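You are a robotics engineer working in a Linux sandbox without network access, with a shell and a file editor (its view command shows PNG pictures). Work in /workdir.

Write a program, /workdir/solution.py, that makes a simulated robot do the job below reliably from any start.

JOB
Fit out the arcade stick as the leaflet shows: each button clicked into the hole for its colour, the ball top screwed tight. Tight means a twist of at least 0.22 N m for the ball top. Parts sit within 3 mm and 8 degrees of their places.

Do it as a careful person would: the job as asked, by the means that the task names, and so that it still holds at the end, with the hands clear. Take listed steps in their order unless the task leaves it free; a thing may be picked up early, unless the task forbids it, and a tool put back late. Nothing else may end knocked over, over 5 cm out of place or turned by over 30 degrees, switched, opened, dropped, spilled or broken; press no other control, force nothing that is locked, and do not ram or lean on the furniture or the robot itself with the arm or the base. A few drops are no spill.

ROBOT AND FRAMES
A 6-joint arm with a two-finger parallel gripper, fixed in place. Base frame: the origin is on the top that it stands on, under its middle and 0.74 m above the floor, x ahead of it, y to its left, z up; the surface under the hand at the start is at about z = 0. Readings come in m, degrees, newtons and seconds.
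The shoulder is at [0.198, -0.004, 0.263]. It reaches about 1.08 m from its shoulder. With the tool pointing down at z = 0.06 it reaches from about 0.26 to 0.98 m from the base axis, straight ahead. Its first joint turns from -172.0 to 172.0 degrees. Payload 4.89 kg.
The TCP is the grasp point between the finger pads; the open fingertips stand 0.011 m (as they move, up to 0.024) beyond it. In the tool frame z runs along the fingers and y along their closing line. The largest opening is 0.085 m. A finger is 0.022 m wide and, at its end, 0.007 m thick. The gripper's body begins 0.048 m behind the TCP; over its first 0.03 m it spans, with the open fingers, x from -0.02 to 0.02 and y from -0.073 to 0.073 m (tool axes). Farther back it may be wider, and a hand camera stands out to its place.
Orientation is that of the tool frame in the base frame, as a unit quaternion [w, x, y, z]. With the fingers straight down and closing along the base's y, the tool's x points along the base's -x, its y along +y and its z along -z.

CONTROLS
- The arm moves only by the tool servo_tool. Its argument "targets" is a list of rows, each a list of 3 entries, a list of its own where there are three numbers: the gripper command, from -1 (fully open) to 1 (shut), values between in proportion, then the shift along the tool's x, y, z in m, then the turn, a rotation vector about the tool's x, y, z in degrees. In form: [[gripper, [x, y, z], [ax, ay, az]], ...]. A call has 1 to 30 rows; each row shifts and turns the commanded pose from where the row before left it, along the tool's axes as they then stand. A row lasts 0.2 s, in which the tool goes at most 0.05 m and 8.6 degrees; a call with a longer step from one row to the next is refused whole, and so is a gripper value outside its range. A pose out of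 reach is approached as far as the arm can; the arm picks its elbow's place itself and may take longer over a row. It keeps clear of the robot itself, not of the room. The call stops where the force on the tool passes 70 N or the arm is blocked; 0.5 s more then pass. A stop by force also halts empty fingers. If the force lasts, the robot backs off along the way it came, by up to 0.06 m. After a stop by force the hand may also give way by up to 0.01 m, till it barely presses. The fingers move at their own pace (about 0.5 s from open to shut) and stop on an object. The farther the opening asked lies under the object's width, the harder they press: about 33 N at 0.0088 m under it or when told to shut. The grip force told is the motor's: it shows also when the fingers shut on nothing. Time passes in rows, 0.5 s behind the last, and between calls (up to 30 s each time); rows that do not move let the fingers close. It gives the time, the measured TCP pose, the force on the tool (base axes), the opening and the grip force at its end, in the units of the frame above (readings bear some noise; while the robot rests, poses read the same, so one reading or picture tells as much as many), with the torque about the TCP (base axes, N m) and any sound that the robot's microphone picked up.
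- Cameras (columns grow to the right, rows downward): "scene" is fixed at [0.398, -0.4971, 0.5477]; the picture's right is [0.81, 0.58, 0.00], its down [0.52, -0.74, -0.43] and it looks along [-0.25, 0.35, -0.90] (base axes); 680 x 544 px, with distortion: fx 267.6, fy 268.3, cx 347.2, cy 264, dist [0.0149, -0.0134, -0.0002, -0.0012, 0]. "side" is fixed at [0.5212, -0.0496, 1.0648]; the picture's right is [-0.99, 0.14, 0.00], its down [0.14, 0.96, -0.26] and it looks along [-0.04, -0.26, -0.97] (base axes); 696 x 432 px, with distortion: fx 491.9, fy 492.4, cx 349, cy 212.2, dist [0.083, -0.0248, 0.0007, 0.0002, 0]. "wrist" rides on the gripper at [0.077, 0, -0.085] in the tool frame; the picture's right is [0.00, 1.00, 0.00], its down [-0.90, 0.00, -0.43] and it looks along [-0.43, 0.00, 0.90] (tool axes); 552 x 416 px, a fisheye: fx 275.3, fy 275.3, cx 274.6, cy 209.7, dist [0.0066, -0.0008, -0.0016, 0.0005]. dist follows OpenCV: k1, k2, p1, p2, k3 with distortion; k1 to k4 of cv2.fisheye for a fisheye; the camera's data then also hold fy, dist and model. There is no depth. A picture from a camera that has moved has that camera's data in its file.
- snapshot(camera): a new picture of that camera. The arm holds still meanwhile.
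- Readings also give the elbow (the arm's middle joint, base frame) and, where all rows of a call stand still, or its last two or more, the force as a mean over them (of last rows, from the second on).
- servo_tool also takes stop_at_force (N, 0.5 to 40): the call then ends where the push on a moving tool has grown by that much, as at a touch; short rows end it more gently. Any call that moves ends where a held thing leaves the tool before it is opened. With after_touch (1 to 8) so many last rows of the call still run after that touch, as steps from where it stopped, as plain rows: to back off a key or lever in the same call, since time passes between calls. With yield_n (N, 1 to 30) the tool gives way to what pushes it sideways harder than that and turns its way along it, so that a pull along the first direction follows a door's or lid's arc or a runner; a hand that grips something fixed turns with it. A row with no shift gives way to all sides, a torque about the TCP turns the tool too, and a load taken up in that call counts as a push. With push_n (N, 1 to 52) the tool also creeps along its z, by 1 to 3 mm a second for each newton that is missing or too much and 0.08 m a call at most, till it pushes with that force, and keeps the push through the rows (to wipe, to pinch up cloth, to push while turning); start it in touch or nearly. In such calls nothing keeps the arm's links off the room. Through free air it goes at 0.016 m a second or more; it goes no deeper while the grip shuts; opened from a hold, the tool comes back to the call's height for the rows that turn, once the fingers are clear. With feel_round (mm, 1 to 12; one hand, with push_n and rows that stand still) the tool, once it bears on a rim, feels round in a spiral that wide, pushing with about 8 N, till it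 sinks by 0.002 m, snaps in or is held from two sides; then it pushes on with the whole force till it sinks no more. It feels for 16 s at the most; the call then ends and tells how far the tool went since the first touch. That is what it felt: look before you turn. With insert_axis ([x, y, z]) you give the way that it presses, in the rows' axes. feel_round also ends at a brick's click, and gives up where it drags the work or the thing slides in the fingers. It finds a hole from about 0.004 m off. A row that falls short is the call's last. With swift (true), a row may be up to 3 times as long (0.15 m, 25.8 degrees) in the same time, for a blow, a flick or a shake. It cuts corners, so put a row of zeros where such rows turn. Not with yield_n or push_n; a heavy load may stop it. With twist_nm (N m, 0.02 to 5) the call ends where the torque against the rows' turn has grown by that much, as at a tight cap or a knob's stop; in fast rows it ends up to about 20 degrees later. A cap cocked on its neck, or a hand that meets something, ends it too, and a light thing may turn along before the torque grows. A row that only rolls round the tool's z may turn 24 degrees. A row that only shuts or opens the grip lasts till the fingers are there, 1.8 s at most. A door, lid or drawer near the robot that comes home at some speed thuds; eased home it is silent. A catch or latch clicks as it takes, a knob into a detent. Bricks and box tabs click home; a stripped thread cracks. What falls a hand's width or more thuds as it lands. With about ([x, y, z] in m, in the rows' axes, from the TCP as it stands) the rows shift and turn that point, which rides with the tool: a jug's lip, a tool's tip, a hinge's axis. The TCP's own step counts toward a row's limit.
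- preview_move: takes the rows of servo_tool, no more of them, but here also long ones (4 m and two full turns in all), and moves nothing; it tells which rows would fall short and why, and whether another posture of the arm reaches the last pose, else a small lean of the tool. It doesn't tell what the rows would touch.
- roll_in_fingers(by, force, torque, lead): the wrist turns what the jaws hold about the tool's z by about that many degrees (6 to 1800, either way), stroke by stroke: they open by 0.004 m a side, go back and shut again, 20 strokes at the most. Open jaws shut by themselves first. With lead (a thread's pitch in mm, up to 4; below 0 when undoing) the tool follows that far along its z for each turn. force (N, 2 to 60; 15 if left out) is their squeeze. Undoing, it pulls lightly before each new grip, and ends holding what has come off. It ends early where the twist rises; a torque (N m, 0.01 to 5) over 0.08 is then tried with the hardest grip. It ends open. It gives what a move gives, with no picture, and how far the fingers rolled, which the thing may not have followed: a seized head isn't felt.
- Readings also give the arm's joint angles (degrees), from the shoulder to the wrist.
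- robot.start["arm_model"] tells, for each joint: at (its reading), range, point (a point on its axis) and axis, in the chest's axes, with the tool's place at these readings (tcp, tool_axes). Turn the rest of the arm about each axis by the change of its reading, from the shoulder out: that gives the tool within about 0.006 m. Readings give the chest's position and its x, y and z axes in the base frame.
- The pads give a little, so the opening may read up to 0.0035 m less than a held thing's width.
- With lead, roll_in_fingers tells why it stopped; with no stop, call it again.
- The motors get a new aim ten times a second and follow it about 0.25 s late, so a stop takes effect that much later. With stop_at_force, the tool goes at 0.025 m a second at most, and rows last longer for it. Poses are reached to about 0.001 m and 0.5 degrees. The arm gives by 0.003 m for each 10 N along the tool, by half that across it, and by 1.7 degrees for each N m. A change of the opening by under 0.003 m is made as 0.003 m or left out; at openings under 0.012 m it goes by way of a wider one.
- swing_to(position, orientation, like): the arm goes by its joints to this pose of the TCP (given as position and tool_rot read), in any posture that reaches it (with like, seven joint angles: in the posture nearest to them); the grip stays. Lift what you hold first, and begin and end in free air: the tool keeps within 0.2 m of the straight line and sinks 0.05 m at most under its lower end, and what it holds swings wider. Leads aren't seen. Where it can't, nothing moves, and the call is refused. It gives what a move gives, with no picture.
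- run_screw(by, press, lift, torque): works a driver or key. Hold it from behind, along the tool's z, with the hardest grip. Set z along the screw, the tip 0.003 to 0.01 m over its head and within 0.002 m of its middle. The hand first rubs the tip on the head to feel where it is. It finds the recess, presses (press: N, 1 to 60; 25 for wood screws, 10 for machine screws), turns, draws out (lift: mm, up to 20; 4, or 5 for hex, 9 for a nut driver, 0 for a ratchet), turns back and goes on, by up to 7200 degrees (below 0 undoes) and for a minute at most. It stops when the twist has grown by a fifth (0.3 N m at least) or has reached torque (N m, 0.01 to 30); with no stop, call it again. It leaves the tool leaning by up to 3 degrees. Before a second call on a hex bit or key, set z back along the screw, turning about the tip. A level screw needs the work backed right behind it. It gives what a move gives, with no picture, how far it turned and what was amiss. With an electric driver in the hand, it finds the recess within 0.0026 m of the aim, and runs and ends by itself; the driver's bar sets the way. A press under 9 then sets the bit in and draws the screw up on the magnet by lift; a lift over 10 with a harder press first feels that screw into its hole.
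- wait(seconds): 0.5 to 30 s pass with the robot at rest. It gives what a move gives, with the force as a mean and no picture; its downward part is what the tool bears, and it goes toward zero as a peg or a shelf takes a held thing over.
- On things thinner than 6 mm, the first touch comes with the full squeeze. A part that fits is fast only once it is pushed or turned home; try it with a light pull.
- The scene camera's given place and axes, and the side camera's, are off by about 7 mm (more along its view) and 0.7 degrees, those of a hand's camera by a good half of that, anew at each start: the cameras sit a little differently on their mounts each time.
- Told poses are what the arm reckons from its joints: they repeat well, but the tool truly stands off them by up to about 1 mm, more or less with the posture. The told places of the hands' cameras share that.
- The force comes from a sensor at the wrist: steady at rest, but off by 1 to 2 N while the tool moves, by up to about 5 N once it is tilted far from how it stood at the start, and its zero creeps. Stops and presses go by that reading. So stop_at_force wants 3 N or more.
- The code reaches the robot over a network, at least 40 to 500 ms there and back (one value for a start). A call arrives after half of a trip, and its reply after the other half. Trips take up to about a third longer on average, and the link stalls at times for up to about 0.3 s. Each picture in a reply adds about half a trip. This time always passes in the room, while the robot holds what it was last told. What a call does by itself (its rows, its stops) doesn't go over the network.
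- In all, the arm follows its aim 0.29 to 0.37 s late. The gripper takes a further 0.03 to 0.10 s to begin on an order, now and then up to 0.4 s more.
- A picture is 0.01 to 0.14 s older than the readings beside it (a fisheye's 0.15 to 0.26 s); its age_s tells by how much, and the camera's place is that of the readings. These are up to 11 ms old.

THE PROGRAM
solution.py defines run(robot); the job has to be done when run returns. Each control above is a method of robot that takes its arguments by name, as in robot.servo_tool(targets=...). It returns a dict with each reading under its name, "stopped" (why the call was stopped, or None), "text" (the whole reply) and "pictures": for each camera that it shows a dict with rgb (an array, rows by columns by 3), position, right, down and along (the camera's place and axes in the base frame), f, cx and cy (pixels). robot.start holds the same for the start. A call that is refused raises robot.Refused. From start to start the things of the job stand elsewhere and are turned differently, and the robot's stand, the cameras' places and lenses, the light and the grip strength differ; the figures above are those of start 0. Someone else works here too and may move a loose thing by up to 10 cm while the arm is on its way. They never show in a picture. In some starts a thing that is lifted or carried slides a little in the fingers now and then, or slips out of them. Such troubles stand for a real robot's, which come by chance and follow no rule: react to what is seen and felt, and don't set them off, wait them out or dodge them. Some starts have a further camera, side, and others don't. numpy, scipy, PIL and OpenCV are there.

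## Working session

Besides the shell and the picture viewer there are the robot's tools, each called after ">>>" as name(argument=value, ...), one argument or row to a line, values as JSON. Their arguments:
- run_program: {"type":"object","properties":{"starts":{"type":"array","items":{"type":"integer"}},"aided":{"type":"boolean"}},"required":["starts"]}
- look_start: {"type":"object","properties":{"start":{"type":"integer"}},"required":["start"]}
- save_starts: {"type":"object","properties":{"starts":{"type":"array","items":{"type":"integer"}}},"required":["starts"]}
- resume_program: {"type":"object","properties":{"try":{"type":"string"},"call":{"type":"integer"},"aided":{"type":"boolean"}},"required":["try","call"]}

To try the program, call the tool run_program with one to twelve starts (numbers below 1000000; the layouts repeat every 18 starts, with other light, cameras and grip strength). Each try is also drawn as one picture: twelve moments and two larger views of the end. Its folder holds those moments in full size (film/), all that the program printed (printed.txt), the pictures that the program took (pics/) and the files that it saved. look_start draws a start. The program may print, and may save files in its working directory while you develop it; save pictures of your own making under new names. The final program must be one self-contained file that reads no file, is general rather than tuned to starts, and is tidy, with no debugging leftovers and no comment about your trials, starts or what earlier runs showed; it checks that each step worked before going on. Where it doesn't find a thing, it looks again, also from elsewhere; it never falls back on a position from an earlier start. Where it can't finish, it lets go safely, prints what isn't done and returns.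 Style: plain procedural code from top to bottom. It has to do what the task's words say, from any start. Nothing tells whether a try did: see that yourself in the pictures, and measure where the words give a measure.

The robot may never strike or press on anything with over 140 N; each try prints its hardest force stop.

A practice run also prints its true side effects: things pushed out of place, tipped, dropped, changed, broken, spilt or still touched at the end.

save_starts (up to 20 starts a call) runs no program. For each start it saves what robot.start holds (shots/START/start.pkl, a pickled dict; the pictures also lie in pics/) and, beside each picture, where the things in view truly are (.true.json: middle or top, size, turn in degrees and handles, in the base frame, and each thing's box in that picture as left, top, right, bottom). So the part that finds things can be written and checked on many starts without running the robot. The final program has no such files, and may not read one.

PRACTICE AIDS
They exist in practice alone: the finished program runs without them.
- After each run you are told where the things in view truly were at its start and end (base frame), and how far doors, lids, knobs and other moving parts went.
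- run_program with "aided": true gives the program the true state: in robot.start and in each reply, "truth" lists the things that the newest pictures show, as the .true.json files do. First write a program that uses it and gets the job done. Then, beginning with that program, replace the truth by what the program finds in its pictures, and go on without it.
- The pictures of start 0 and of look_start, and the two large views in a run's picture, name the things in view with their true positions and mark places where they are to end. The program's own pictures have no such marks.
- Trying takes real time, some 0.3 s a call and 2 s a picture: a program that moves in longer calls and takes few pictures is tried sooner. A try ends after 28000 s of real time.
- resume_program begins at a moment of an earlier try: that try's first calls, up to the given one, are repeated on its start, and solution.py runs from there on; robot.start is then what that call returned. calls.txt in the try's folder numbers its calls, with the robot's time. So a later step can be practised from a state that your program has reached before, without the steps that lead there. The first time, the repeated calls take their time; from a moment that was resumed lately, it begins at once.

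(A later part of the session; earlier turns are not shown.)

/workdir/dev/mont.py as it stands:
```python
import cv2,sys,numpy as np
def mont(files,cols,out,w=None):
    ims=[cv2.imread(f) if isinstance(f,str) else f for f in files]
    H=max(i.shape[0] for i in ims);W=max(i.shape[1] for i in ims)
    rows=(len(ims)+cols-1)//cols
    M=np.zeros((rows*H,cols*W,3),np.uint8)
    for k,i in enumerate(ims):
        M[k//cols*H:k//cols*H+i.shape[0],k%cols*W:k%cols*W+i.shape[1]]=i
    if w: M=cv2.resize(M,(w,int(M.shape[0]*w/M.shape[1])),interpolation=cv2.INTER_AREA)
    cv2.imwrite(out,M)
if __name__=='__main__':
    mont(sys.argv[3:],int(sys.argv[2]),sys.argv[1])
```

View /workdir/dev/m1.png

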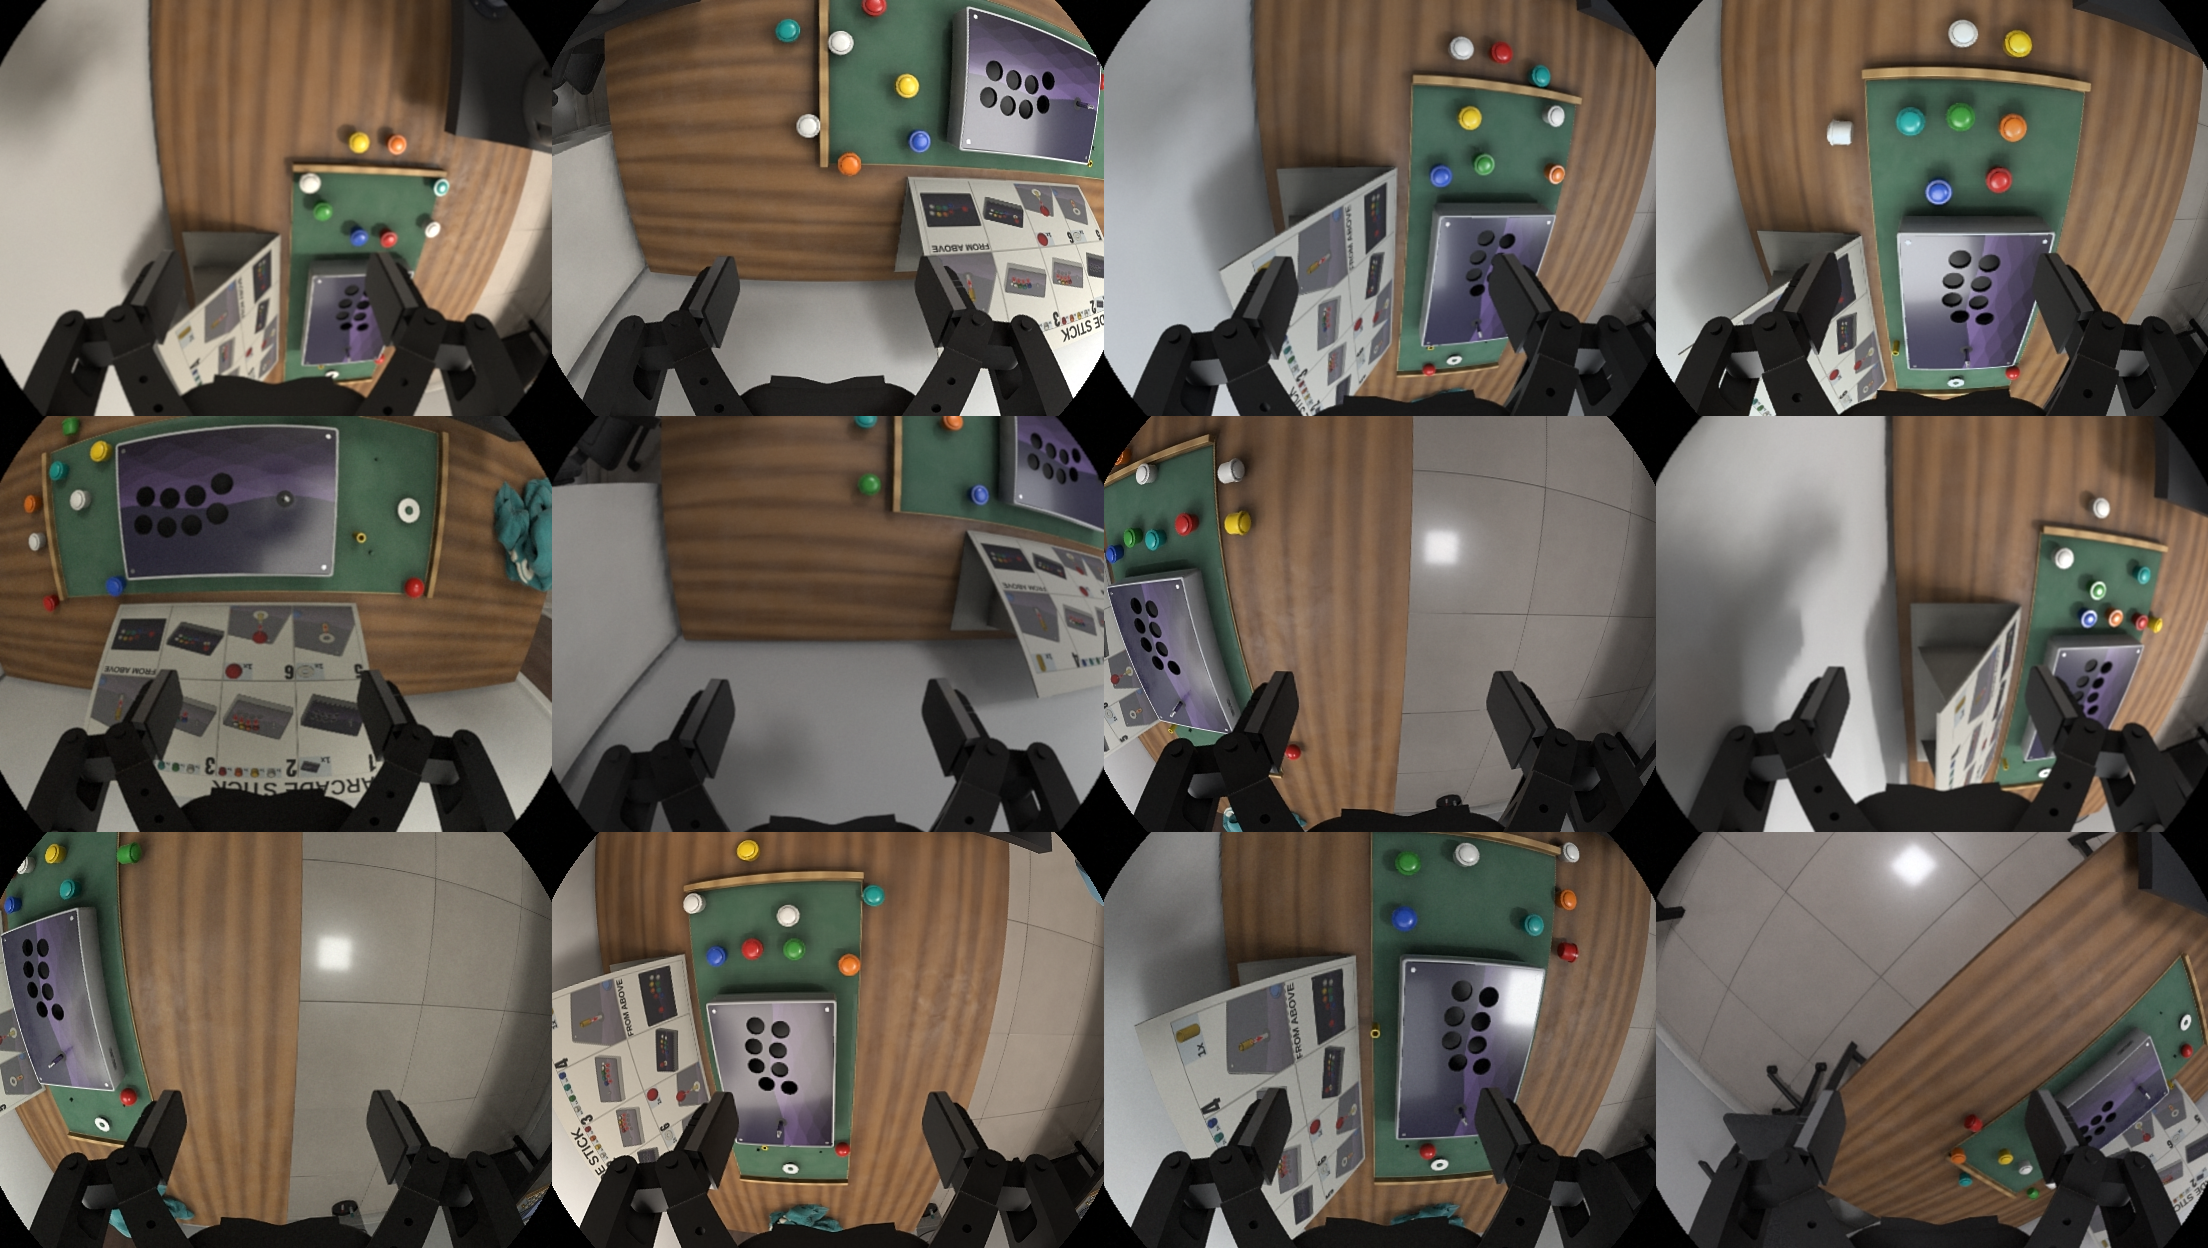

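View /workdir/runs/002_start6/pics/000_side.png

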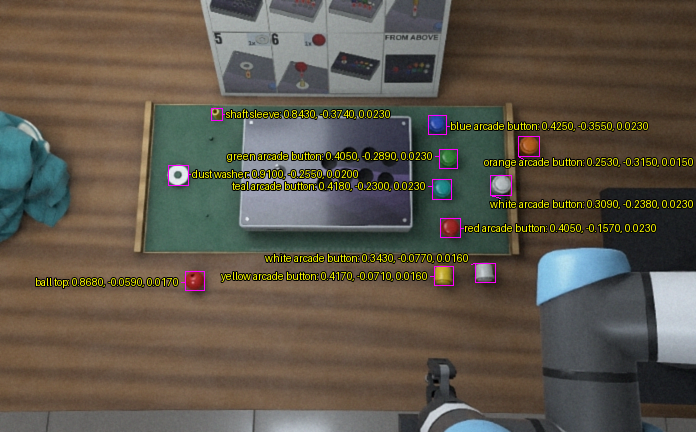

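```bash
cd /workdir; cat > dev/base0.py <<'E'
import time, pickle
import numpy as np, cv2
from scipy.spatial.transform import Rotation as Rot
np.set_printoptions(precision=4, suppress=True, linewidth=200)
def rot_of(r):
    w,x,y,z=r['tool_rot']; return Rot.from_quat([x,y,z,w]).as_matrix()
def down(yaw,tilt=0):
    return Rot.from_euler('z',yaw,degrees=True).as_matrix()@np.diag([-1.,1,-1])@Rot.from_euler('y',tilt,degrees=True).as_matrix()
S={}
def show(tag,r):
    print(tag,'t',r['time_s'],'p',r['position'],'q',r['tool_rot'],'F',r['force'],'T',r['torque'],'op',r['opening'],'gf',r['grip_force'],'stop',r['stopped'],'pics',list(r.get('pictures',{}).keys()), {k:r[k] for k in r if k not in('time_s','position','tool_rot','force','torque','opening','grip_force','stopped','pictures','text','truth','joint angles','elbow','chest position','chest axes','arm_model')})
def init(robot):
    S['r']=robot.start; S['g']=-1; S['robot']=robot
def go(p,R=None,g=None,step=0.04,ang=8,hold=0,**kw):
    r=S['r'];p0=np.array(r['position']);R0=rot_of(r)
    if R is None:R=R0
    if g is not None:S['g']=g
    p=np.array(p,float)
    rv=Rot.from_matrix(R0.T@R).as_rotvec()
    n=max(1,int(np.ceil(max(np.linalg.norm(p-p0)/step,np.degrees(np.linalg.norm(rv))/ang))))
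    rows=[];Rc=R0
    for i in range(n):
        rows.append([S['g'],(Rc.T@(p-p0)/n).tolist(),np.degrees(rv/n).tolist()])
        Rc=Rc@Rot.from_rotvec(rv/n).as_matrix()
    rows+=[[S['g'],[0,0,0],[0,0,0]]]*hold
    while rows:
        S['r']=S['robot'].servo_tool(targets=rows[:30],**kw);rows=rows[30:]
        if S['r']['stopped']:break
    return S['r']
def grip(w,n=1):
    S['g']=float(np.clip(1-2*w/0.085,-1,1))
    S['r']=S['robot'].servo_tool(targets=[[S['g'],[0,0,0],[0,0,0]]]*n);return S['r']
def truth(r,name):
    return [t for t in (r['truth']['things'] if isinstance(r['truth'],dict) else r['truth']) if name in t['name']]
E
cat > dev/e1.py <<'E'
def run(robot):
    init(robot)
    t=time.time()
    r=go([0.35,-0.3,0.36]);show('a',r);print(r['text']);print(time.time()-t);t=time.time()
    print(type(r['pictures']), r.get('truth'))
    r=robot.snapshot(camera='wrist');show('snap',r);print(r['text']);print(time.time()-t);t=time.time()
    for p,yaw in [([0.58,-0.305,0.25],0),([0.58,-0.305,0.14],0),([0.56,-0.305,0.14],-90),([0.68,-0.305,0.125],-90),([0.68,-0.305,0.125],0),([0.784,-0.35,0.08],-45),([0.86,-0.305,0.05],-45),([0.78,-0.179,0.09],-45),([0.78,-0.179,0.2],0),([0.367,-0.263,0.2],0),([0.367,-0.263,0.07],0)]:
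        r=go(p,down(yaw));show(str(p),r);print(time.time()-t);t=time.time()
        r=robot.snapshot(camera='wrist');show('snap',r);print(time.time()-t);t=time.time()
    print(robot.preview_move(targets=[[-1,[-0.8,0,0],[0,0,0]]]))
E
cat dev/base0.py dev/e1.py > solution.py
```

```text
(no output)
```

>>> run_program(
  starts=[0],
  aided=true,
)

```text
start 0: the program crashed; ended at 2 s after 2 calls; force stops 0; side effects: none; picture: runs/003_start0/film.png
truly, at the start (base frame, m): shaft sleeve middle [0.784, -0.35, 0.023], turned -80.0 degrees; dust washer middle [0.86, -0.305, 0.02], turned -180.0 degrees; red arcade button middle [0.367, -0.263, 0.023], turned 165.0 degrees; orange arcade button middle [0.188, -0.276, 0.015], turned 91.0 degrees; yellow arcade button middle [0.189, -0.344, 0.015], turned -66.0 degrees; white arcade button middle [0.258, -0.422, 0.023], turned -165.0 degrees; blue arcade button middle [0.362, -0.324, 0.023], turned -87.0 degrees; teal arcade button middle [0.258, -0.174, 0.023], turned -69.0 degrees; green arcade button middle [0.309, -0.397, 0.023], turned 82.0 degrees; white arcade button middle [0.347, -0.169, 0.023], turned 85.0 degrees; ball top middle [0.78, -0.179, 0.024], turned -178.0 degrees
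truly, at the end (base frame, m): shaft sleeve middle [0.784, -0.35, 0.023], turned -80.0 degrees; dust washer middle [0.86, -0.305, 0.02], turned -180.0 degrees; red arcade button middle [0.367, -0.263, 0.023], turned 165.0 degrees; orange arcade button middle [0.188, -0.276, 0.015], turned 91.0 degrees; yellow arcade button middle [0.189, -0.344, 0.015], turned -66.0 degrees; white arcade button middle [0.258, -0.422, 0.023], turned -165.0 degrees; blue arcade button middle [0.362, -0.324, 0.023], turned -87.0 degrees; teal arcade button middle [0.258, -0.174, 0.023], turned -69.0 degrees; green arcade button middle [0.309, -0.397, 0.023], turned 82.0 degrees; white arcade button middle [0.347, -0.169, 0.023], turned 85.0 degrees; ball top middle [0.78, -0.179, 0.024], turned -178.0 degrees; arcade stick case middle [0.58, -0.305, 0.054], turned -180.0 degrees; green project board middle [0.58, -0.305, 0.012], turned -180.0 degrees; leaflet middle [0.58, -0.565, 0.133], turned 180.0 degrees
3, 0.033, 0.031], 'yaw': 91.0, 'tilt': 0, 'foot_top_z': [0.0, 0.031]}, {'name': 'yellow arcade button', 'centre': [0.189, -0.344, 0.015], 'size': [0.033, 0.033, 0.031], 'yaw': -66.0, 'tilt': 0, 'foot_top_z': [0.0, 0.031]}, {'name': 'white arcade button', 'centre': [0.258, -0.422, 0.023], 'size': [0.033, 0.033, 0.031], 'yaw': -165.0, 'tilt': 0, 'foot_top_z': [0.008, 0.039]}, {'name': 'blue arcade button', 'centre': [0.362, -0.324, 0.023], 'size': [0.033, 0.033, 0.031], 'yaw': -87.0, 'tilt': 0, 'foot_top_z': [0.008, 0.039]}, {'name': 'teal arcade button', 'centre': [0.258, -0.174, 0.023], 'size': [0.033, 0.033, 0.031], 'yaw': -69.0, 'tilt': 0, 'foot_top_z': [0.008, 0.039]}, {'name': 'green arcade button', 'centre': [0.309, -0.397, 0.023], 'size': [0.033, 0.033, 0.031], 'yaw': 82.0, 'tilt':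 0, 'foot_top_z': [0.008, 0.039]}, {'name': 'white arcade button', 'centre': [0.347, -0.169, 0.023], 'size': [0.033, 0.033, 0.031], 'yaw': 85.0, 'tilt': 0, 'foot_top_z': [0.008, 0.039]}, {'name': 'ball top', 'centre': [0.78, -0.179, 0.024], 'size': [0.035, 0.035, 0.032], 'yaw': -178.0, 'tilt': 0, 'foot_top_z': [0.008, 0.04]}, {'name': 'arcade stick case', 'centre': [0.58, -0.305, 0.054], 'size': [0.308, 0.208, 0.091], 'yaw': -180.0, 'tilt': 0, 'foot_top_z': [0.008, 0.099]}, {'name': 'green project board', 'centre': [0.58, -0.305, 0.012], 'size': [0.7, 0.29, 0.023], 'yaw': -180.0, 'tilt': 0, 'foot_top_z': [0.0, 0.023]}, {'name': 'leaflet', 'centre': [0.58, -0.565, 0.133], 'size': [0.42, 0.193, 0.265], 'yaw': 180.0, 'tilt': 0, 'foot_top_z': [0.0, 0.265]}]
Traceback (most recent call last):
  File "solution.py", line 40, in run
    r=robot.snapshot(camera='wrist');show('snap',r);print(r['text']);print(time.time()-t);t=time.time()
                                     ~~~~^^^^^^^^^^
  File "solution.py", line 11, in show
    print(tag,'t',r['time_s'],'p',r['position'],'q',r['tool_rot'],'F',r['force'],'T',r['torque'],'op',r['opening'],'gf',r['grip_force'],'stop',r['stopped'],'pics',list(r.get('pictures',{}).keys()), {k:r[k] for k in r if k not in('time_s','position','tool_rot','force','torque','opening','grip_force','stopped','pictures','text','truth','joint angles','elbow','chest position','chest axes','arm_model')})
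                  ~^^^^^^^^^^
KeyError: 'time_s'
```

```bash
cd /workdir; head -c 900 runs/003_start0/printed.txt; ls -R runs/003_start0 | head -30; cat runs/003_start0/calls.txt; cat > dev/e1.py <<'E'
def run(robot):
    init(robot)
    t=time.time()
    r=go([0.35,-0.3,0.36])
    r=robot.snapshot(camera='wrist');print(r.keys(),r['text'])
    for p,yaw in [([0.58,-0.305,0.25],0),([0.58,-0.305,0.14],0),([0.56,-0.305,0.14],-90),([0.68,-0.305,0.125],-90),([0.68,-0.305,0.125],0),([0.784,-0.35,0.125],-45),([0.784,-0.35,0.08],-45),([0.86,-0.305,0.05],-45),([0.78,-0.179,0.09],-45),([0.78,-0.179,0.2],0),([0.367,-0.263,0.2],0),([0.367,-0.263,0.07],0)]:
        r=go(p,down(yaw));show(str(p),r);print(time.time()-t);t=time.time()
        r=robot.snapshot(camera='wrist');print(time.time()-t);t=time.time()
    print(robot.preview_move(targets=[[-1,[-0.8,0,0],[0,0,0]]]))
    print(' '*3000)
E
cat dev/base0.py dev/e1.py > solution.py
```

```text
a t 2.1 p [0.3501, -0.3, 0.3596] q [-0.001, 0.0, 1.0, -0.002] F [0.3, 0.0, -0.2] T [0.0, 0.03, 0.01] op 0.0851 gf 0.1 stop None pics [] {"joints allow a turn about the tool's z of": [240.0, -110.0]}
time_s: 2.1
position: [0.3501, -0.3, 0.3596]
tool_rot: [-0.001, 0.0, 1.0, -0.002]
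force: [0.3, 0.0, -0.2]
torque: [0.0, 0.03, 0.01]
opening: 0.0851
grip_force: 0.1
joint angles: [-64.6, -12.1, 0.0, 113.5, 101.5, 90.2, -64.6]
elbow: [0.028, 0.0841, 0.679]
joints allow a turn about the tool's z of: [240.0, -110.0]
chest position: [0.0002, -0.0, 0.2631]
chest axes: [[1.0, 0.0001, 0.0], [-0.0001, 1.0, 0.0], [0.0, 0.0, 1.0]]
0.928764820098877
<class 'dict'> [{'name': 'shaft sleeve', 'centre': [0.784, -0.35, 0.023], 'size': [0.014, 0.014, 0.029], 'yaw': -80.0, 'tilt': 0, 'foot_top_z': [0.008, 0.037]}, {'name': 'dust washer', 'centre': [0.86, -0.305, 0.02], 'size': [0.038, 0.036, 0.002], 'yaw': -180runs/003_start0:
calls.txt
film
film.png
pics
printed.txt
solution.py

runs/003_start0/film:
00_0s.png
01_0s.png
02_0s.png
03_0s.png
04_0s.png
05_0s.png
06_2s.png
07_2s.png
08_2s.png
09_2s.png
10_2s.png
11_2s.png

runs/003_start0/pics:
000_scene.json
000_scene.png
000_side.json
000_side.png
000_wrist.json
000_wrist.png
002_wrist.json
1 2.1 s servo_tool
2 2.3 s snapshot
```

>>> run_program(
  starts=[0],
  aided=true,
)

```text
start 0: the program ran to its end; ended at 30 s after 27 calls; force stops 0; side effects: none; picture: runs/004_start0/film.png
truly, at the start (base frame, m): shaft sleeve middle [0.784, -0.35, 0.023], turned -80.0 degrees; dust washer middle [0.86, -0.305, 0.02], turned -180.0 degrees; red arcade button middle [0.367, -0.263, 0.023], turned 165.0 degrees; orange arcade button middle [0.188, -0.276, 0.015], turned 91.0 degrees; yellow arcade button middle [0.189, -0.344, 0.015], turned -66.0 degrees; white arcade button middle [0.258, -0.422, 0.023], turned -165.0 degrees; blue arcade button middle [0.362, -0.324, 0.023], turned -87.0 degrees; teal arcade button middle [0.258, -0.174, 0.023], turned -69.0 degrees; green arcade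 button middle [0.309, -0.397, 0.023], turned 82.0 degrees; white arcade button middle [0.347, -0.169, 0.023], turned 85.0 degrees; ball top middle [0.78, -0.179, 0.024], turned -178.0 degrees
truly, at the end (base frame, m): shaft sleeve middle [0.784, -0.35, 0.023], turned -80.0 degrees; dust washer middle [0.86, -0.305, 0.02], turned -180.0 degrees; red arcade button middle [0.367, -0.263, 0.023], turned 165.0 degrees; orange arcade button middle [0.188, -0.276, 0.015], turned 91.0 degrees; yellow arcade button middle [0.189, -0.344, 0.015], turned -66.0 degrees; white arcade button middle [0.258, -0.422, 0.023], turned -165.0 degrees; blue arcade button middle [0.362, -0.324, 0.023], turned -87.0 degrees; teal arcade button middle [0.258, -0.174, 0.023], turned -69.0 degrees; green arcade button middle [0.309, -0.397, 0.023], turned 82.0 degrees; white arcade button middle [0.347, -0.169, 0.023], turned 85.0 degrees; ball top middle [0.78, -0.179, 0.024], turned -178.0 degrees; arcade stick case middle [0.58, -0.305, 0.054], turned -180.0 degrees; green project board middle [0.58, -0.305, 0.012], turned -180.0 degrees; leaflet middle [0.58, -0.565, 0.133], turned 180.0 degrees
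```

```bash
cd /workdir; d=$(ls -d runs/* | tail -1); cut -c1-260 $d/printed.txt; ls $d/pics
```

```text
dict_keys(['stopped', 'text', 'taken', 'truth', 'pictures']) taken
[0.58, -0.305, 0.25] t 4.6 p [0.5805, -0.305, 0.2507] q [-0.001, 0.0, 1.0, 0.0] F [1.1, 0.0, 0.0] T [0.0, 0.16, 0.01] op 0.0851 gf 0.1 stop None pics [] {"joints allow a turn about the tool's z of": [210.0, -130.0]}
2.786492109298706
1.0307459831237793
[0.58, -0.305, 0.14] t 6.2 p [0.5804, -0.3047, 0.1397] q [0.0, 0.0, 1.0, 0.0] F [0.9, -0.7, 0.3] T [0.11, 0.11, 0.0] op 0.0851 gf 0.1 stop None pics [] {"joints allow a turn about the tool's z of": [210.0, -130.0]}
0.6406266689300537
1.1140944957733154
[0.56, -0.305, 0.14] t 9.6 p [0.5598, -0.3054, 0.1395] q [0.002, 0.706, 0.708, 0.002] F [1.0, -0.6, 0.2] T [0.09, 0.14, -0.01] op 0.0851 gf 0.0 stop None pics [] {"joints allow a turn about the tool's z of": [130.0, -220.0]}
1.2058532238006592
0.9853549003601074
[0.68, -0.305, 0.125] t 11.4 p [0.68, -0.3046, 0.1246] q [-0.002, 0.706, 0.708, -0.001] F [0.6, -1.0, 0.3] T [0.12, 0.07, -0.01] op 0.0851 gf 0.0 stop None pics [] {"joints allow a turn about the tool's z of": [120.0, -220.0]}
0.6756165027618408
1.181321382522583
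[0.68, -0.305, 0.125] t 14.8 p [0.6798, -0.3048, 0.125] q [-0.001, 0.001, 1.0, 0.0] F [1.4, -0.7, 0.3] T [0.09, 0.18, -0.01] op 0.0851 gf 0.0 stop None pics [] {"joints allow a turn about the tool's z of": [210.0, -130.0]}
1.2795326709747314
1.0615389347076416
[0.784, -0.35, 0.125] t 17.0 p [0.7839, -0.3501, 0.1257] q [0.002, 0.385, 0.923, 0.002] F [1.2, 0.0, 0.2] T [-0.01, 0.16, 0.0] op 0.0851 gf 0.0 stop None pics [] {"joints allow a turn about the tool's z of": [160.0, -180.0]}
0.8021600246429443
1.1470022201538086
[0.784, -0.35, 0.08] t 18.4 p [0.7838, -0.3503, 0.0802] q [0.001, 0.382, 0.924, 0.001] F [0.9, -0.5, 0.0] T [0.07, 0.13, 0.0] op 0.0851 gf 0.0 stop None pics [] {"joints allow a turn about the tool's z of": [160.0, -180.0]}
0.5332608222961426
0.8034889698028564
[0.86, -0.305, 0.05] t 20.0 p [0.8604, -0.3051, 0.0492] q [-0.001, 0.382, 0.924, -0.003] F [1.3, 0.0, -0.1] T [0.01, 0.17, 0.0] op 0.0851 gf 0.0 stop None pics [] {"joints allow a turn about the tool's z of": [160.0, -190.0]}
0.677483320236206
0.8408915996551514
[0.78, -0.179, 0.09] t 21.8 p [0.7802, -0.1791, 0.0903] q [0.0, 0.382, 0.924, 0.0] F [0.6, -0.8, 0.5] T [0.13, 0.08, -0.01] op 0.0851 gf 0.2 stop None pics [] {"joints allow a turn about the tool's z of": [150.0, -190.0]}
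0.7226288318634033
0.9254612922668457
[0.78, -0.179, 0.2] t 24.1 p [0.7796, -0.179, 0.2008] q [0.003, 0.002, 1.0, 0.001] F [1.3, -0.5, 0.4] T [0.09, 0.17, -0.01] op 0.0851 gf 0.1 stop None pics [] {"joints allow a turn about the tool's z of": [200.0, -150.0]}
0.9383108615875244
1.1471526622772217
[0.367, -0.263, 0.2] t 27.3 p [0.3677, -0.2641, 0.201] q [0.002, -0.002, 1.0, 0.004] F [1.0, -0.5, -0.2] T [0.1, 0.14, -0.01] op 0.0851 gf 0.1 stop None pics [] {"joints allow a turn about the tool's z of": [230.0, -110.0]}
1.234590768814087
0.9106893539428711
[0.367, -0.263, 0.07] t 29.1 p [0.3651, -0.2641, 0.0702] q [-0.004, 0.003, 1.0, -0.003] F [0.7, -0.8, 0.2] T [0.1, 0.08, 0.0] op 0.0851 gf 0.0 stop None pics [] {"joints allow a turn about the tool's z of": [230.0, -110.0]}
0.6677122116088867
0.8645989894866943
{'stopped': None, 'text': 'would fall short: row 1 (row 1: joint 3 at its end (1 is at the shoulder); short by 0.22 m and 0.0 degrees; no clear posture reaches the last pose from here)', 'would fall short': 'row 1 (row 1: joint 3 at its end (1 is at the should
                                                                                                                                                                                                                                                                    
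000_scene.json
000_scene.png
000_side.json
000_side.png
000_wrist.json
000_wrist.png
002_wrist.json
002_wrist.png
004_wrist.json
004_wrist.png
007_wrist.json
007_wrist.png
009_wrist.json
009_wrist.png
012_wrist.json
012_wrist.png
014_wrist.json
014_wrist.png
017_wrist.json
017_wrist.png
019_wrist.json
019_wrist.png
021_wrist.json
021_wrist.png
023_wrist.json
023_wrist.png
026_wrist.json
026_wrist.png
028_wrist.json
028_wrist.png
030_wrist.json
030_wrist.png
```

```bash
cd /workdir; d=runs/004_start0/pics; python3 dev/mont.py dev/m1.png 4 $d/{004,007,009,012,014,017,019,021,023,026,028,030}_wrist.png; cat $d/030_wrist.json
```

```text
{"position": [0.2881, -0.2625, 0.1554], "right": [0.005, 1.0, -0.005], "down": [0.9063, -0.0024, 0.4225], "along": [0.4225, -0.0066, -0.9063], "f": 275.3, "cx": 274.6, "cy": 209.7, "fy": 275.3, "dist": [0.0066, -0.0008, -0.0016, 0.0005], "model": "fisheye", "age_s": 0.192}
```

View /workdir/dev/m1.png

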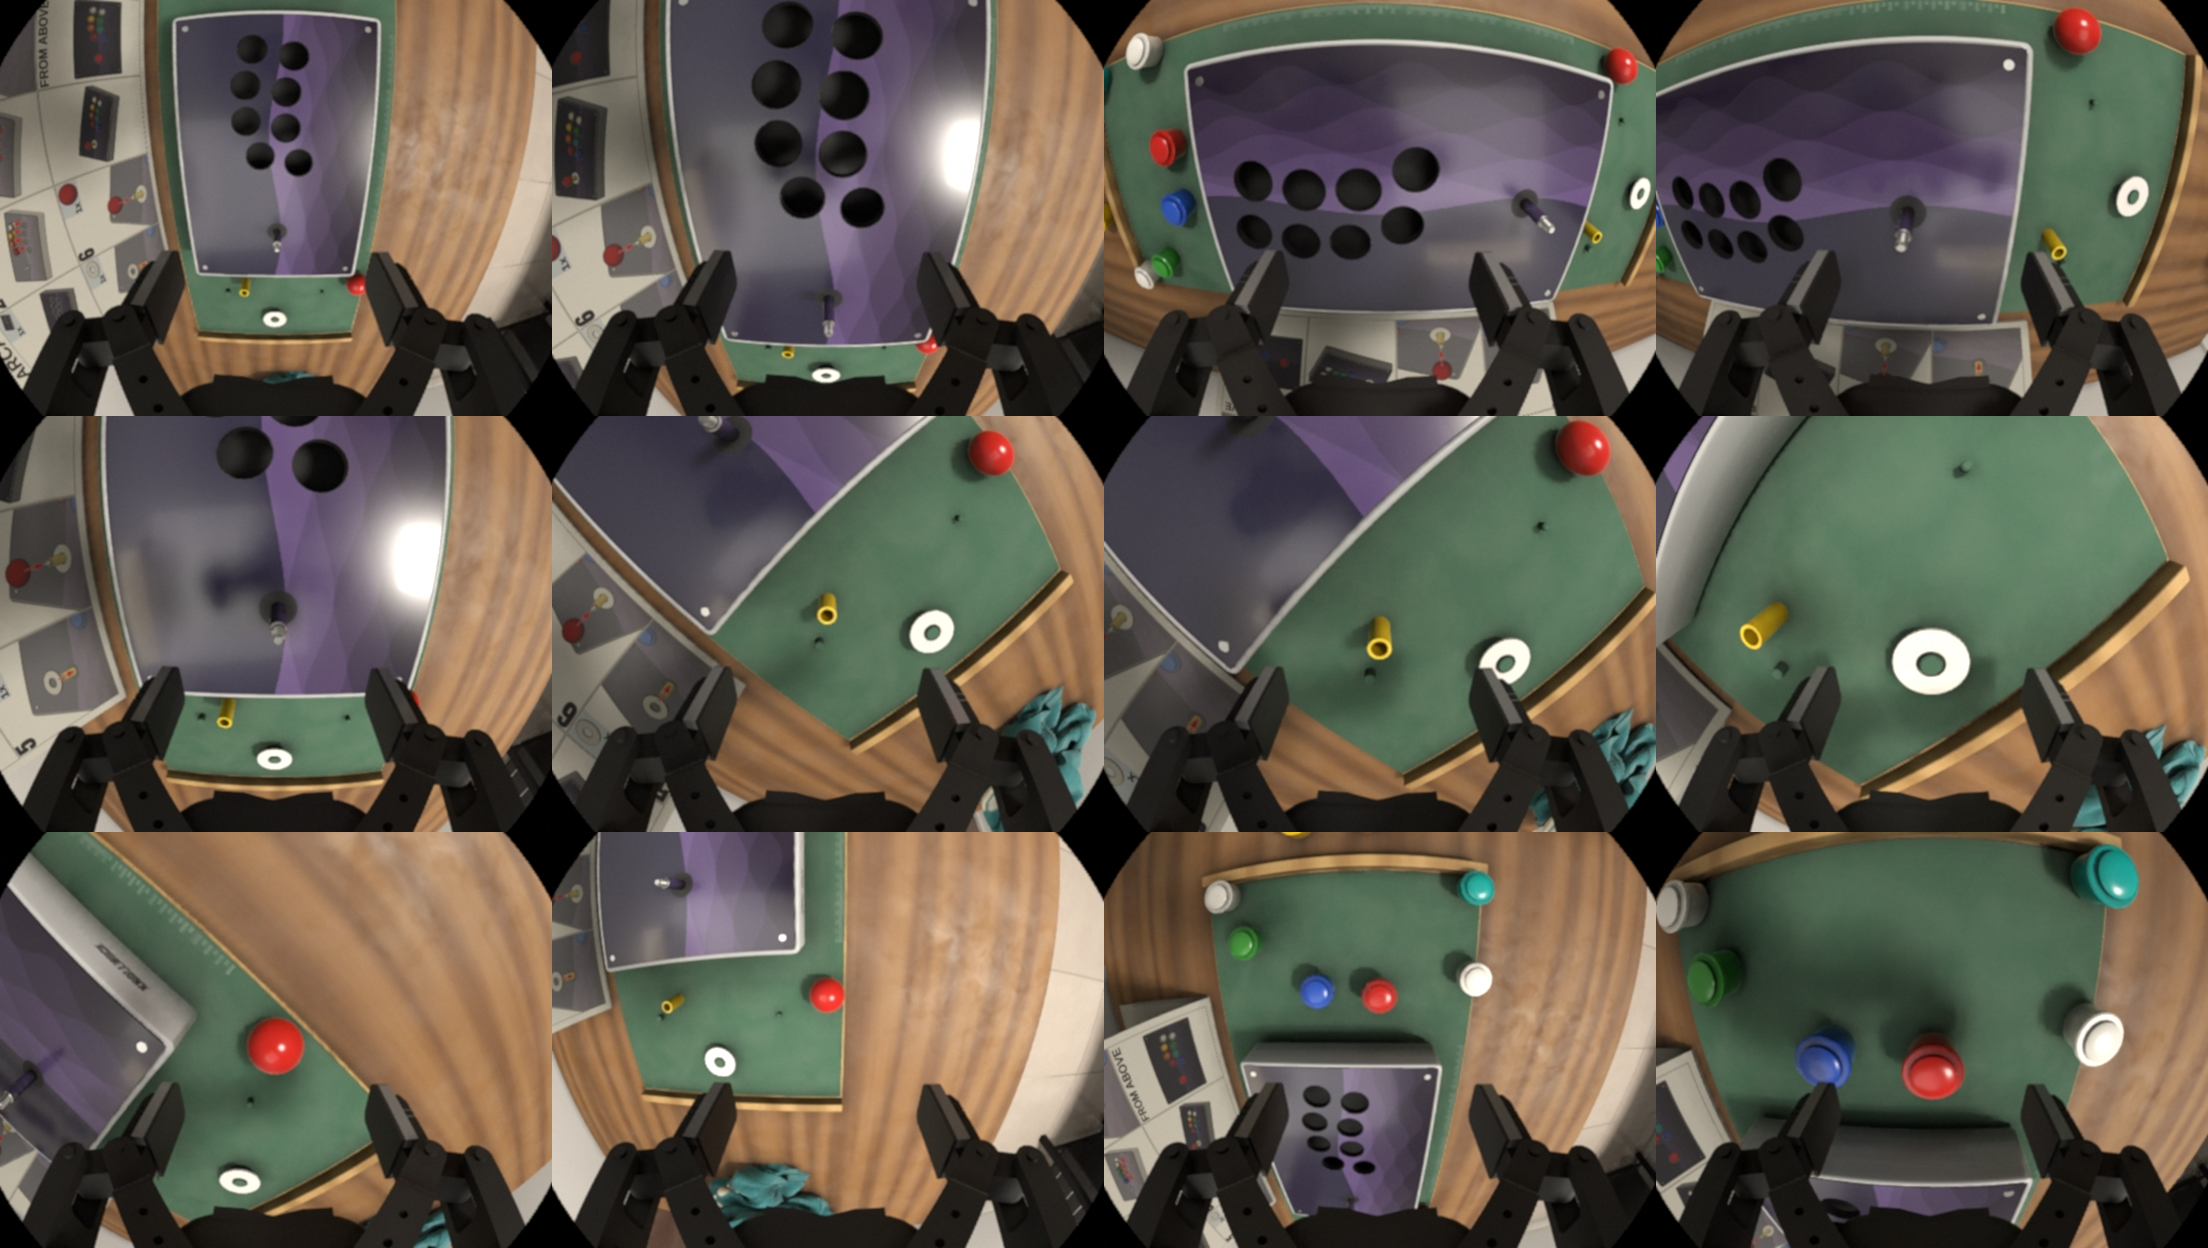

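```bash
cd /workdir; cat > dev/cam.py <<'E'
import json,cv2,numpy as np,pickle,glob
from scipy.spatial.transform import Rotation as Rot
np.set_printoptions(precision=4, suppress=True, linewidth=200)
def load(f):
    d=json.load(open(f.replace('.png','.json')))
    for k in('position','right','down','along','dist'):
        if k in d:d[k]=np.array(d[k],float)
    d['rgb']=cv2.imread(f)[:,:,::-1].copy();return d
def pose(c,corr=None):
    R=np.array([c['right'],c['down'],c['along']]).T;u,_,v=np.linalg.svd(R);R=u@v;p=c['position']
    if corr is not None:
        p=p+R@corr[:3];R=R@Rot.from_rotvec(corr[3:6]).as_matrix()
    return p,R
def proj(c,P,corr=None):
    p,R=pose(c,corr);Q=(np.asarray(P)-p)@R;k=c['dist']
    if c['model']=='fisheye':
        r=np.hypot(Q[...,0],Q[...,1])+1e-12;t=np.arctan2(r,Q[...,2]);t2=t*t
        s=t*(1+t2*(k[0]+t2*(k[1]+t2*(k[2]+t2*k[3]))))/r;x,y=Q[...,0]*s,Q[...,1]*s
    else:
        a,b=Q[...,0]/Q[...,2],Q[...,1]/Q[...,2];r2=a*a+b*b;s=1+r2*(k[0]+r2*(k[1]+r2*k[4]))
        x=a*s+2*k[2]*a*b+k[3]*(r2+2*a*a);y=b*s+k[2]*(r2+2*b*b)+2*k[3]*a*b
    return np.stack([c['f']*x+c['cx'],c['fy']*y+c['cy']],-1)
def ortho(c,x0,x1,y0,y1,z,res,corr=None):
    X,Y=np.meshgrid(np.arange(x0,x1,res),np.arange(y0,y1,res))
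    uv=proj(c,np.stack([X,Y,0*X+z],-1),corr).astype(np.float32)
    return cv2.remap(c['rgb'],uv[...,0],uv[...,1],cv2.INTER_CUBIC)
E
cat > dev/fit1.py <<'E'
import sys;sys.path.insert(0,'dev')
from cam import *
from scipy.optimize import least_squares
from scipy.ndimage import map_coordinates
for s in range(0,18,3):
    d=pickle.load(open(f'shots/{s}/start.pkl','rb'));w,x,y,z=d['tool_rot'];R=Rot.from_quat([x,y,z,w]).as_matrix();c=d['pictures']['wrist']
    print(s,R.T@(c['position']-d['position']),R.T@c['along'],c['cx'],c['cy'],c['dist'],list(d['pictures']))
cs=[load(f'runs/004_start0/pics/{i:03d}_wrist.png') for i in(2,4,7,9,12,14)]
from mont import mont
mont([ortho(c,0.41,0.75,-0.42,-0.19,0.058,0.0005)[:,:,::-1].copy() for c in cs[1:5]],2,'dev/m1.png')
E
python3 dev/fit1.py
```

```text
0 [ 0.0773  0.0002 -0.0845] [-0.4302  0.0018  0.9028] 274.6 209.7 [ 0.0066 -0.0008 -0.0016  0.0005] ['scene', 'wrist', 'side']
3 [ 0.077   0.0014 -0.0845] [-0.4302 -0.0012  0.9028] 274.6 209.7 [ 0.0066 -0.0008 -0.0016  0.0005] ['scene', 'wrist', 'side']
6 [ 0.0763 -0.0004 -0.0844] [-0.4306  0.      0.9025] 274.6 209.7 [ 0.0066 -0.0008 -0.0016  0.0005] ['scene', 'wrist', 'side']
9 [ 0.0764 -0.0007 -0.0841] [-0.4308 -0.0007  0.9024] 274.6 209.7 [ 0.0066 -0.0008 -0.0016  0.0005] ['scene', 'wrist', 'side']
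12 [ 0.0761  0.0002 -0.0847] [-0.4311  0.0006  0.9022] 274.6 209.7 [ 0.0066 -0.0008 -0.0016  0.0005] ['scene', 'wrist', 'side']
15 [ 0.076   0.0004 -0.085 ] [-0.4301 -0.0001  0.9028] 274.6 209.7 [ 0.0066 -0.0008 -0.0016  0.0005] ['scene', 'wrist', 'side']
```

View /workdir/dev/m1.png

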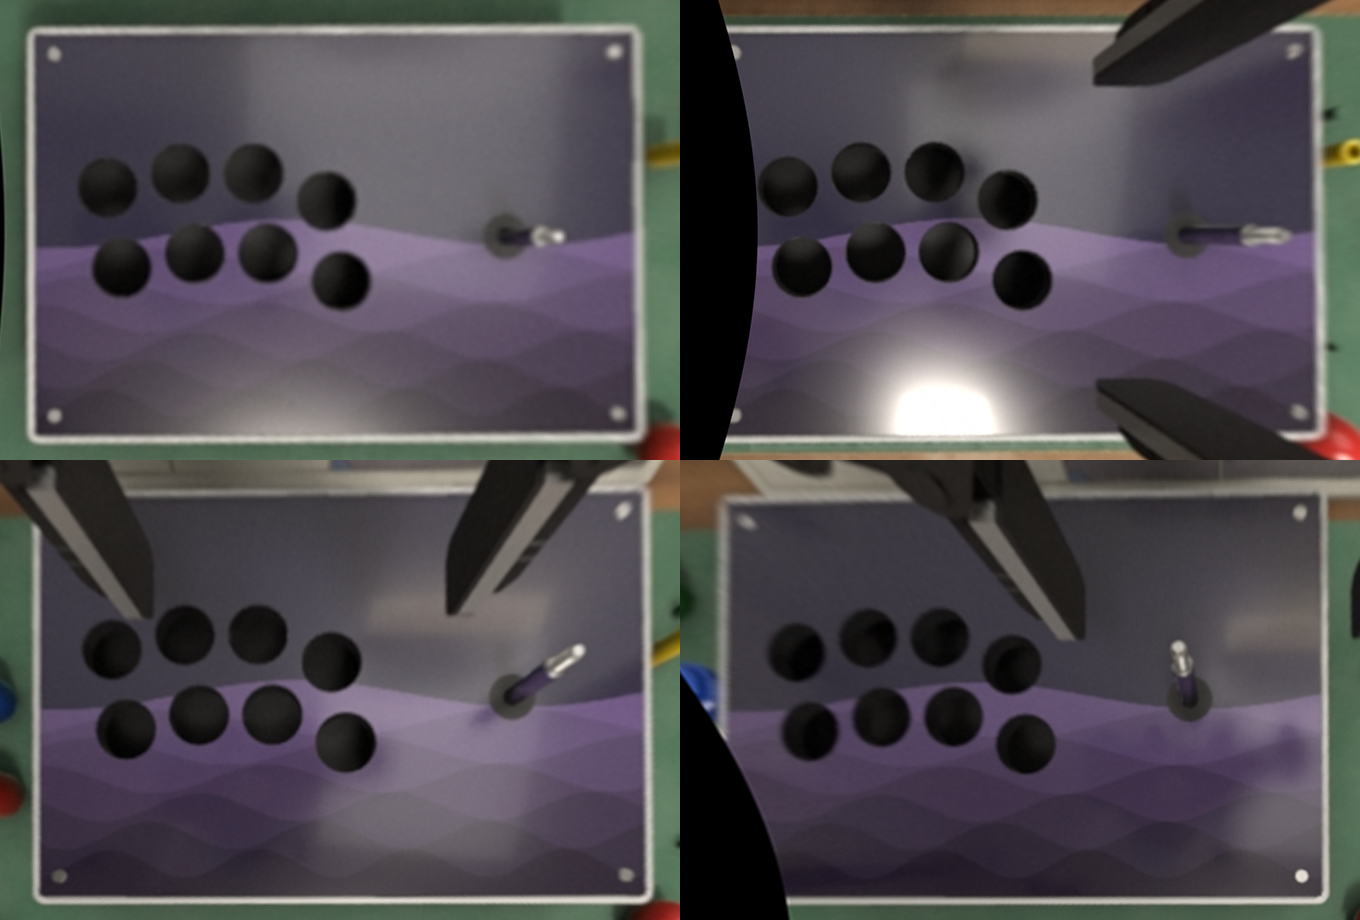

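```bash
cd /workdir; cat > dev/fit1.py <<'E'
import sys;sys.path.insert(0,'dev')
from cam import *
from scipy.optimize import least_squares
from scipy.ndimage import map_coordinates
import re
cs=[load(f'runs/004_start0/pics/{i:03d}_wrist.png') for i in(4,7,9,12,14,17,19,21,23,26,28,30)]
L=[l for l in open('runs/004_start0/printed.txt') if ' q [' in l]
for c,l in zip(cs,L):
    p=eval(re.search(r' p (\[.*?\])',l)[1]);w,x,y,z=eval(re.search(r' q (\[.*?\])',l)[1]);R=Rot.from_quat([x,y,z,w]).as_matrix()
    print(R.T@(c['position']-p),R.T@c['along'],R.T@c['right'])
cs=cs[:4]+[cs[10]]
H=np.array([[108,187],[180,173],[253,173],[326,200],[122,267],[194,253],[268,253],[341,281]])*0.0005+[0.41,-0.42]
a=np.linspace(0,2*np.pi,36,endpoint=False);U=np.stack([np.cos(a),np.sin(a),0*a],-1)
x=np.r_[np.zeros(6),0.058,0.015,H.ravel()]
for it,w in enumerate([0.005,0.003,0.002,0.0015]):
    obs=[]
    for ci,c in enumerate(cs[:4]):
        g=c['rgb'].astype(float).mean(2)
        for k in range(8):
            C=np.r_[x[8+2*k:10+2*k],x[6]];rr=x[7]+np.linspace(-w,w,41)
            uv=proj(c,C+U[:,None]*rr[None,:,None],x[:6]);v=map_coordinates(g,[uv[...,1],uv[...,0]],order=3)
            d=np.gradient(v,axis=1);j=d.argmax(1)
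            for i in range(36):
                if 0<j[i]<40: obs.append((ci,k,*uv[i,j[i]]))
    obs=np.array(obs)
    def back(c,uv,z,corr):
        p,R=pose(c,corr);n=(uv-[c['cx'],c['cy']])/c['f'];d=np.linalg.norm(n,axis=1);t=d.copy();k=c['dist']
        for _ in range(5):t=d/(1+t**2*(k[0]+t**2*(k[1]+t**2*(k[2]+t**2*k[3]))))
        D=np.c_[n/d[:,None]*np.sin(t)[:,None],np.cos(t)]@R.T
        return p+D*((z-p[2])/D[:,2])[:,None]
    def res(x):
        o=[]
        for ci,c in enumerate(cs[:4]):
            m=obs[obs[:,0]==ci];P=back(c,m[:,2:],x[6],x[:6]);C=x[8:].reshape(8,2)[m[:,1].astype(int)]
            o.append(np.linalg.norm(P[:,:2]-C,axis=1)-x[7])
        return np.r_[np.concatenate(o)*1e3/0.3,x[:3]/0.004,x[3:6]/0.007]
    s=least_squares(res,x,loss='soft_l1',x_scale=1e-3);x=s.x
    print(x[:3]*1e3,np.degrees(x[3:6]),x[6:8],np.median(abs(s.fun))*0.3)
print((x[8:].reshape(8,2)-[0.58,-0.305])*1e3)
np.save('dev/corr0.npy',x[:6])
E
python3 dev/fit1.py
```

```text
[ 0.0779  0.0006 -0.0846] [-0.4319  0.0005  0.9019] [ 0.0007  1.     -0.0002]
[ 0.0775  0.0006 -0.0846] [-0.4306  0.0007  0.9025] [ 0.0004  1.     -0.0007]
[ 0.0775 -0.0007 -0.0848] [-0.4293 -0.0012  0.9031] [-0.0004  1.      0.0012]
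[ 0.0775 -0.001  -0.0849] [-0.4292  0.001   0.9033] [-0.0007  1.     -0.0014]
[ 0.0778  0.0006 -0.0848] [-0.4307  0.0007  0.9024] [ 0.0012  1.     -0.0002]
[ 0.0781  0.0003 -0.0845] [-0.4293 -0.001   0.9031] [-0.0014  1.      0.0005]
[ 0.0778 -0.0004 -0.0844] [-0.4308  0.0027  0.9024] [ 0.0016  1.     -0.0022]
[ 0.078   0.0001 -0.0844] [-0.4296  0.0019  0.903 ] [ 0.0019  1.     -0.0012]
[ 0.0782 -0.0003 -0.0851] [-0.4274  0.0009  0.9041] [ 0.0012  1.     -0.0004]
[ 0.0774  0.0006 -0.0844] [-0.4293  0.0018  0.9032] [ 0.0004  1.     -0.0018]
[ 0.0775  0.0008 -0.085 ] [-0.4271 -0.001   0.9042] [0.0002 1.     0.0014]
[ 0.0777  0.0006 -0.0846] [-0.4298  0.0014  0.9029] [ 0.001  1.    -0.001]
[ 0.3408 -0.261   2.6471] [-0.2189 -0.1568 -0.5154] [0.0557 0.0148] 0.13748611491211543
[ 0.4173 -0.0348  2.0008] [-0.2405 -0.1745 -0.5328] [0.0564 0.0148] 0.15383089328858435
[0.4286 0.0042 1.9574] [-0.2364 -0.1779 -0.5302] [0.0565 0.0148] 0.11781273711876199
[0.4216 0.0226 1.9198] [-0.2338 -0.1765 -0.532 ] [0.0565 0.0148] 0.15077437951194209
[[-114.473   -23.0691]
 [ -77.8701  -29.8865]
 [ -41.2373  -29.7133]
 [  -4.7149  -15.55  ]
 [-107.6846   17.1238]
 [ -70.9678   10.2852]
 [ -34.3972   10.3437]
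 [   2.1985   24.5602]]
```

```bash
cd /workdir; cat > dev/base0.py <<'E'
import time, pickle
import numpy as np, cv2
from scipy.spatial.transform import Rotation as Rot
np.set_printoptions(precision=4, suppress=True, linewidth=200)
def rot_of(r):
    w,x,y,z=r['tool_rot']; return Rot.from_quat([x,y,z,w]).as_matrix()
def down(yaw,tilt=0):
    return Rot.from_euler('z',yaw,degrees=True).as_matrix()@np.diag([-1.,1,-1])@Rot.from_euler('y',tilt,degrees=True).as_matrix()
S={}
LOG=open('log.txt','w')
def log(*a): print(*a,file=LOG,flush=True)
def show(tag,r):
    log(tag,'t',r['time_s'],'p',r['position'],'q',r['tool_rot'],'F',r['force'],'T',r['torque'],'op',r['opening'],'gf',r['grip_force'],'stop',r['stopped'], {k:r[k] for k in r if k not in('time_s','position','tool_rot','force','torque','opening','grip_force','stopped','pictures','text','truth','joint angles','elbow','chest position','chest axes','arm_model',"joints allow a turn about the tool's z of")})
def init(robot):
    S['r']=robot.start; S['g']=-1; S['robot']=robot; sync()
def sync():
    S['p']=np.array(S['r']['position']);S['R']=rot_of(S['r'])
def go(p,R=None,g=None,step=0.04,ang=8,hold=0,**kw):
    p0=S['p'];R0=S['R']
    if R is None:R=R0
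    if g is not None:S['g']=g
    p=np.array(p,float)
    rv=Rot.from_matrix(R0.T@R).as_rotvec()
    n=max(1,int(np.ceil(max(np.linalg.norm(p-p0)/step,np.degrees(np.linalg.norm(rv))/ang))))
    rows=[];Rc=R0
    for i in range(n):
        rows.append([S['g'],(Rc.T@(p-p0)/n).tolist(),np.degrees(rv/n).tolist()])
        Rc=Rc@Rot.from_rotvec(rv/n).as_matrix()
    rows+=[[S['g'],[0,0,0],[0,0,0]]]*hold
    S['p']=p;S['R']=R
    while rows:
        S['r']=S['robot'].servo_tool(targets=rows[:30],**kw);rows=rows[30:]
        if S['r']['stopped']:sync();break
    return S['r']
def err(tag):
    r=S['r'];log(tag,'err mm',(np.array(r['position'])-S['p'])*1e3,'deg',np.degrees(Rot.from_matrix(rot_of(r)@S['R'].T).as_rotvec()))
def grip(w,n=1):
    S['g']=float(np.clip(1-2*w/0.085,-1,1))
    S['r']=S['robot'].servo_tool(targets=[[S['g'],[0,0,0],[0,0,0]]]*n);return S['r']
def still(n=1,**kw):
    S['r']=S['robot'].servo_tool(targets=[[S['g'],[0,0,0],[0,0,0]]]*n,**kw);return S['r']
def snap(c='wrist'):
    r=S['robot'].snapshot(camera=c);S['snap']=r;return r['pictures'][c]
def truth(name,r=None):
    return [t for t in (r or S['snap'])['truth'] if name in t['name']]
E
cat > dev/e2.py <<'E'
def run(robot):
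    init(robot)
    def cam():
        c=snap();r=S['r'];R=rot_of(r);log('   cam in tool',R.T@(c['position']-r['position']),R.T@c['along'],R.T@c['right'])
    go([0.35,-0.3,0.36]);err('a');cam()
    for i in range(3):
        still(1);err('still');
    cam()
    C=np.array([0.52,-0.31,0.057])
    for yaw,tilt,h in [(0,25,0.17),(-90,25,0.16),(-90,-10,0.13),(-170,25,0.17),(-170,0,0.13),(-45,0,0.12),(0,-10,0.13)]:
        R=down(yaw,tilt);al=R@[-0.43,0,0.903];p=C-al*(h+0.06)-R@[0.077,0,-0.085]
        go(p,R);err('v');still(2);err('  still');cam()
    go([0.65,-0.24,0.12],down(0));err('b')
    for w in (0.085,0.06,0.045,0.033,0.014,0):
        show('grip %.3f'%w,grip(w))
        go([0.65,-0.24,0.09],hold=1)
        show('touch',go([0.65,-0.24,0.06],stop_at_force=4,step=0.002))
        show('  still',still(3))
        go([0.65,-0.24,0.10],hold=1);err('up')
    go([0.65,-0.24,0.2],hold=1);cam()
E
cat dev/base0.py dev/e2.py > solution.py
```

```text
(no output)
```

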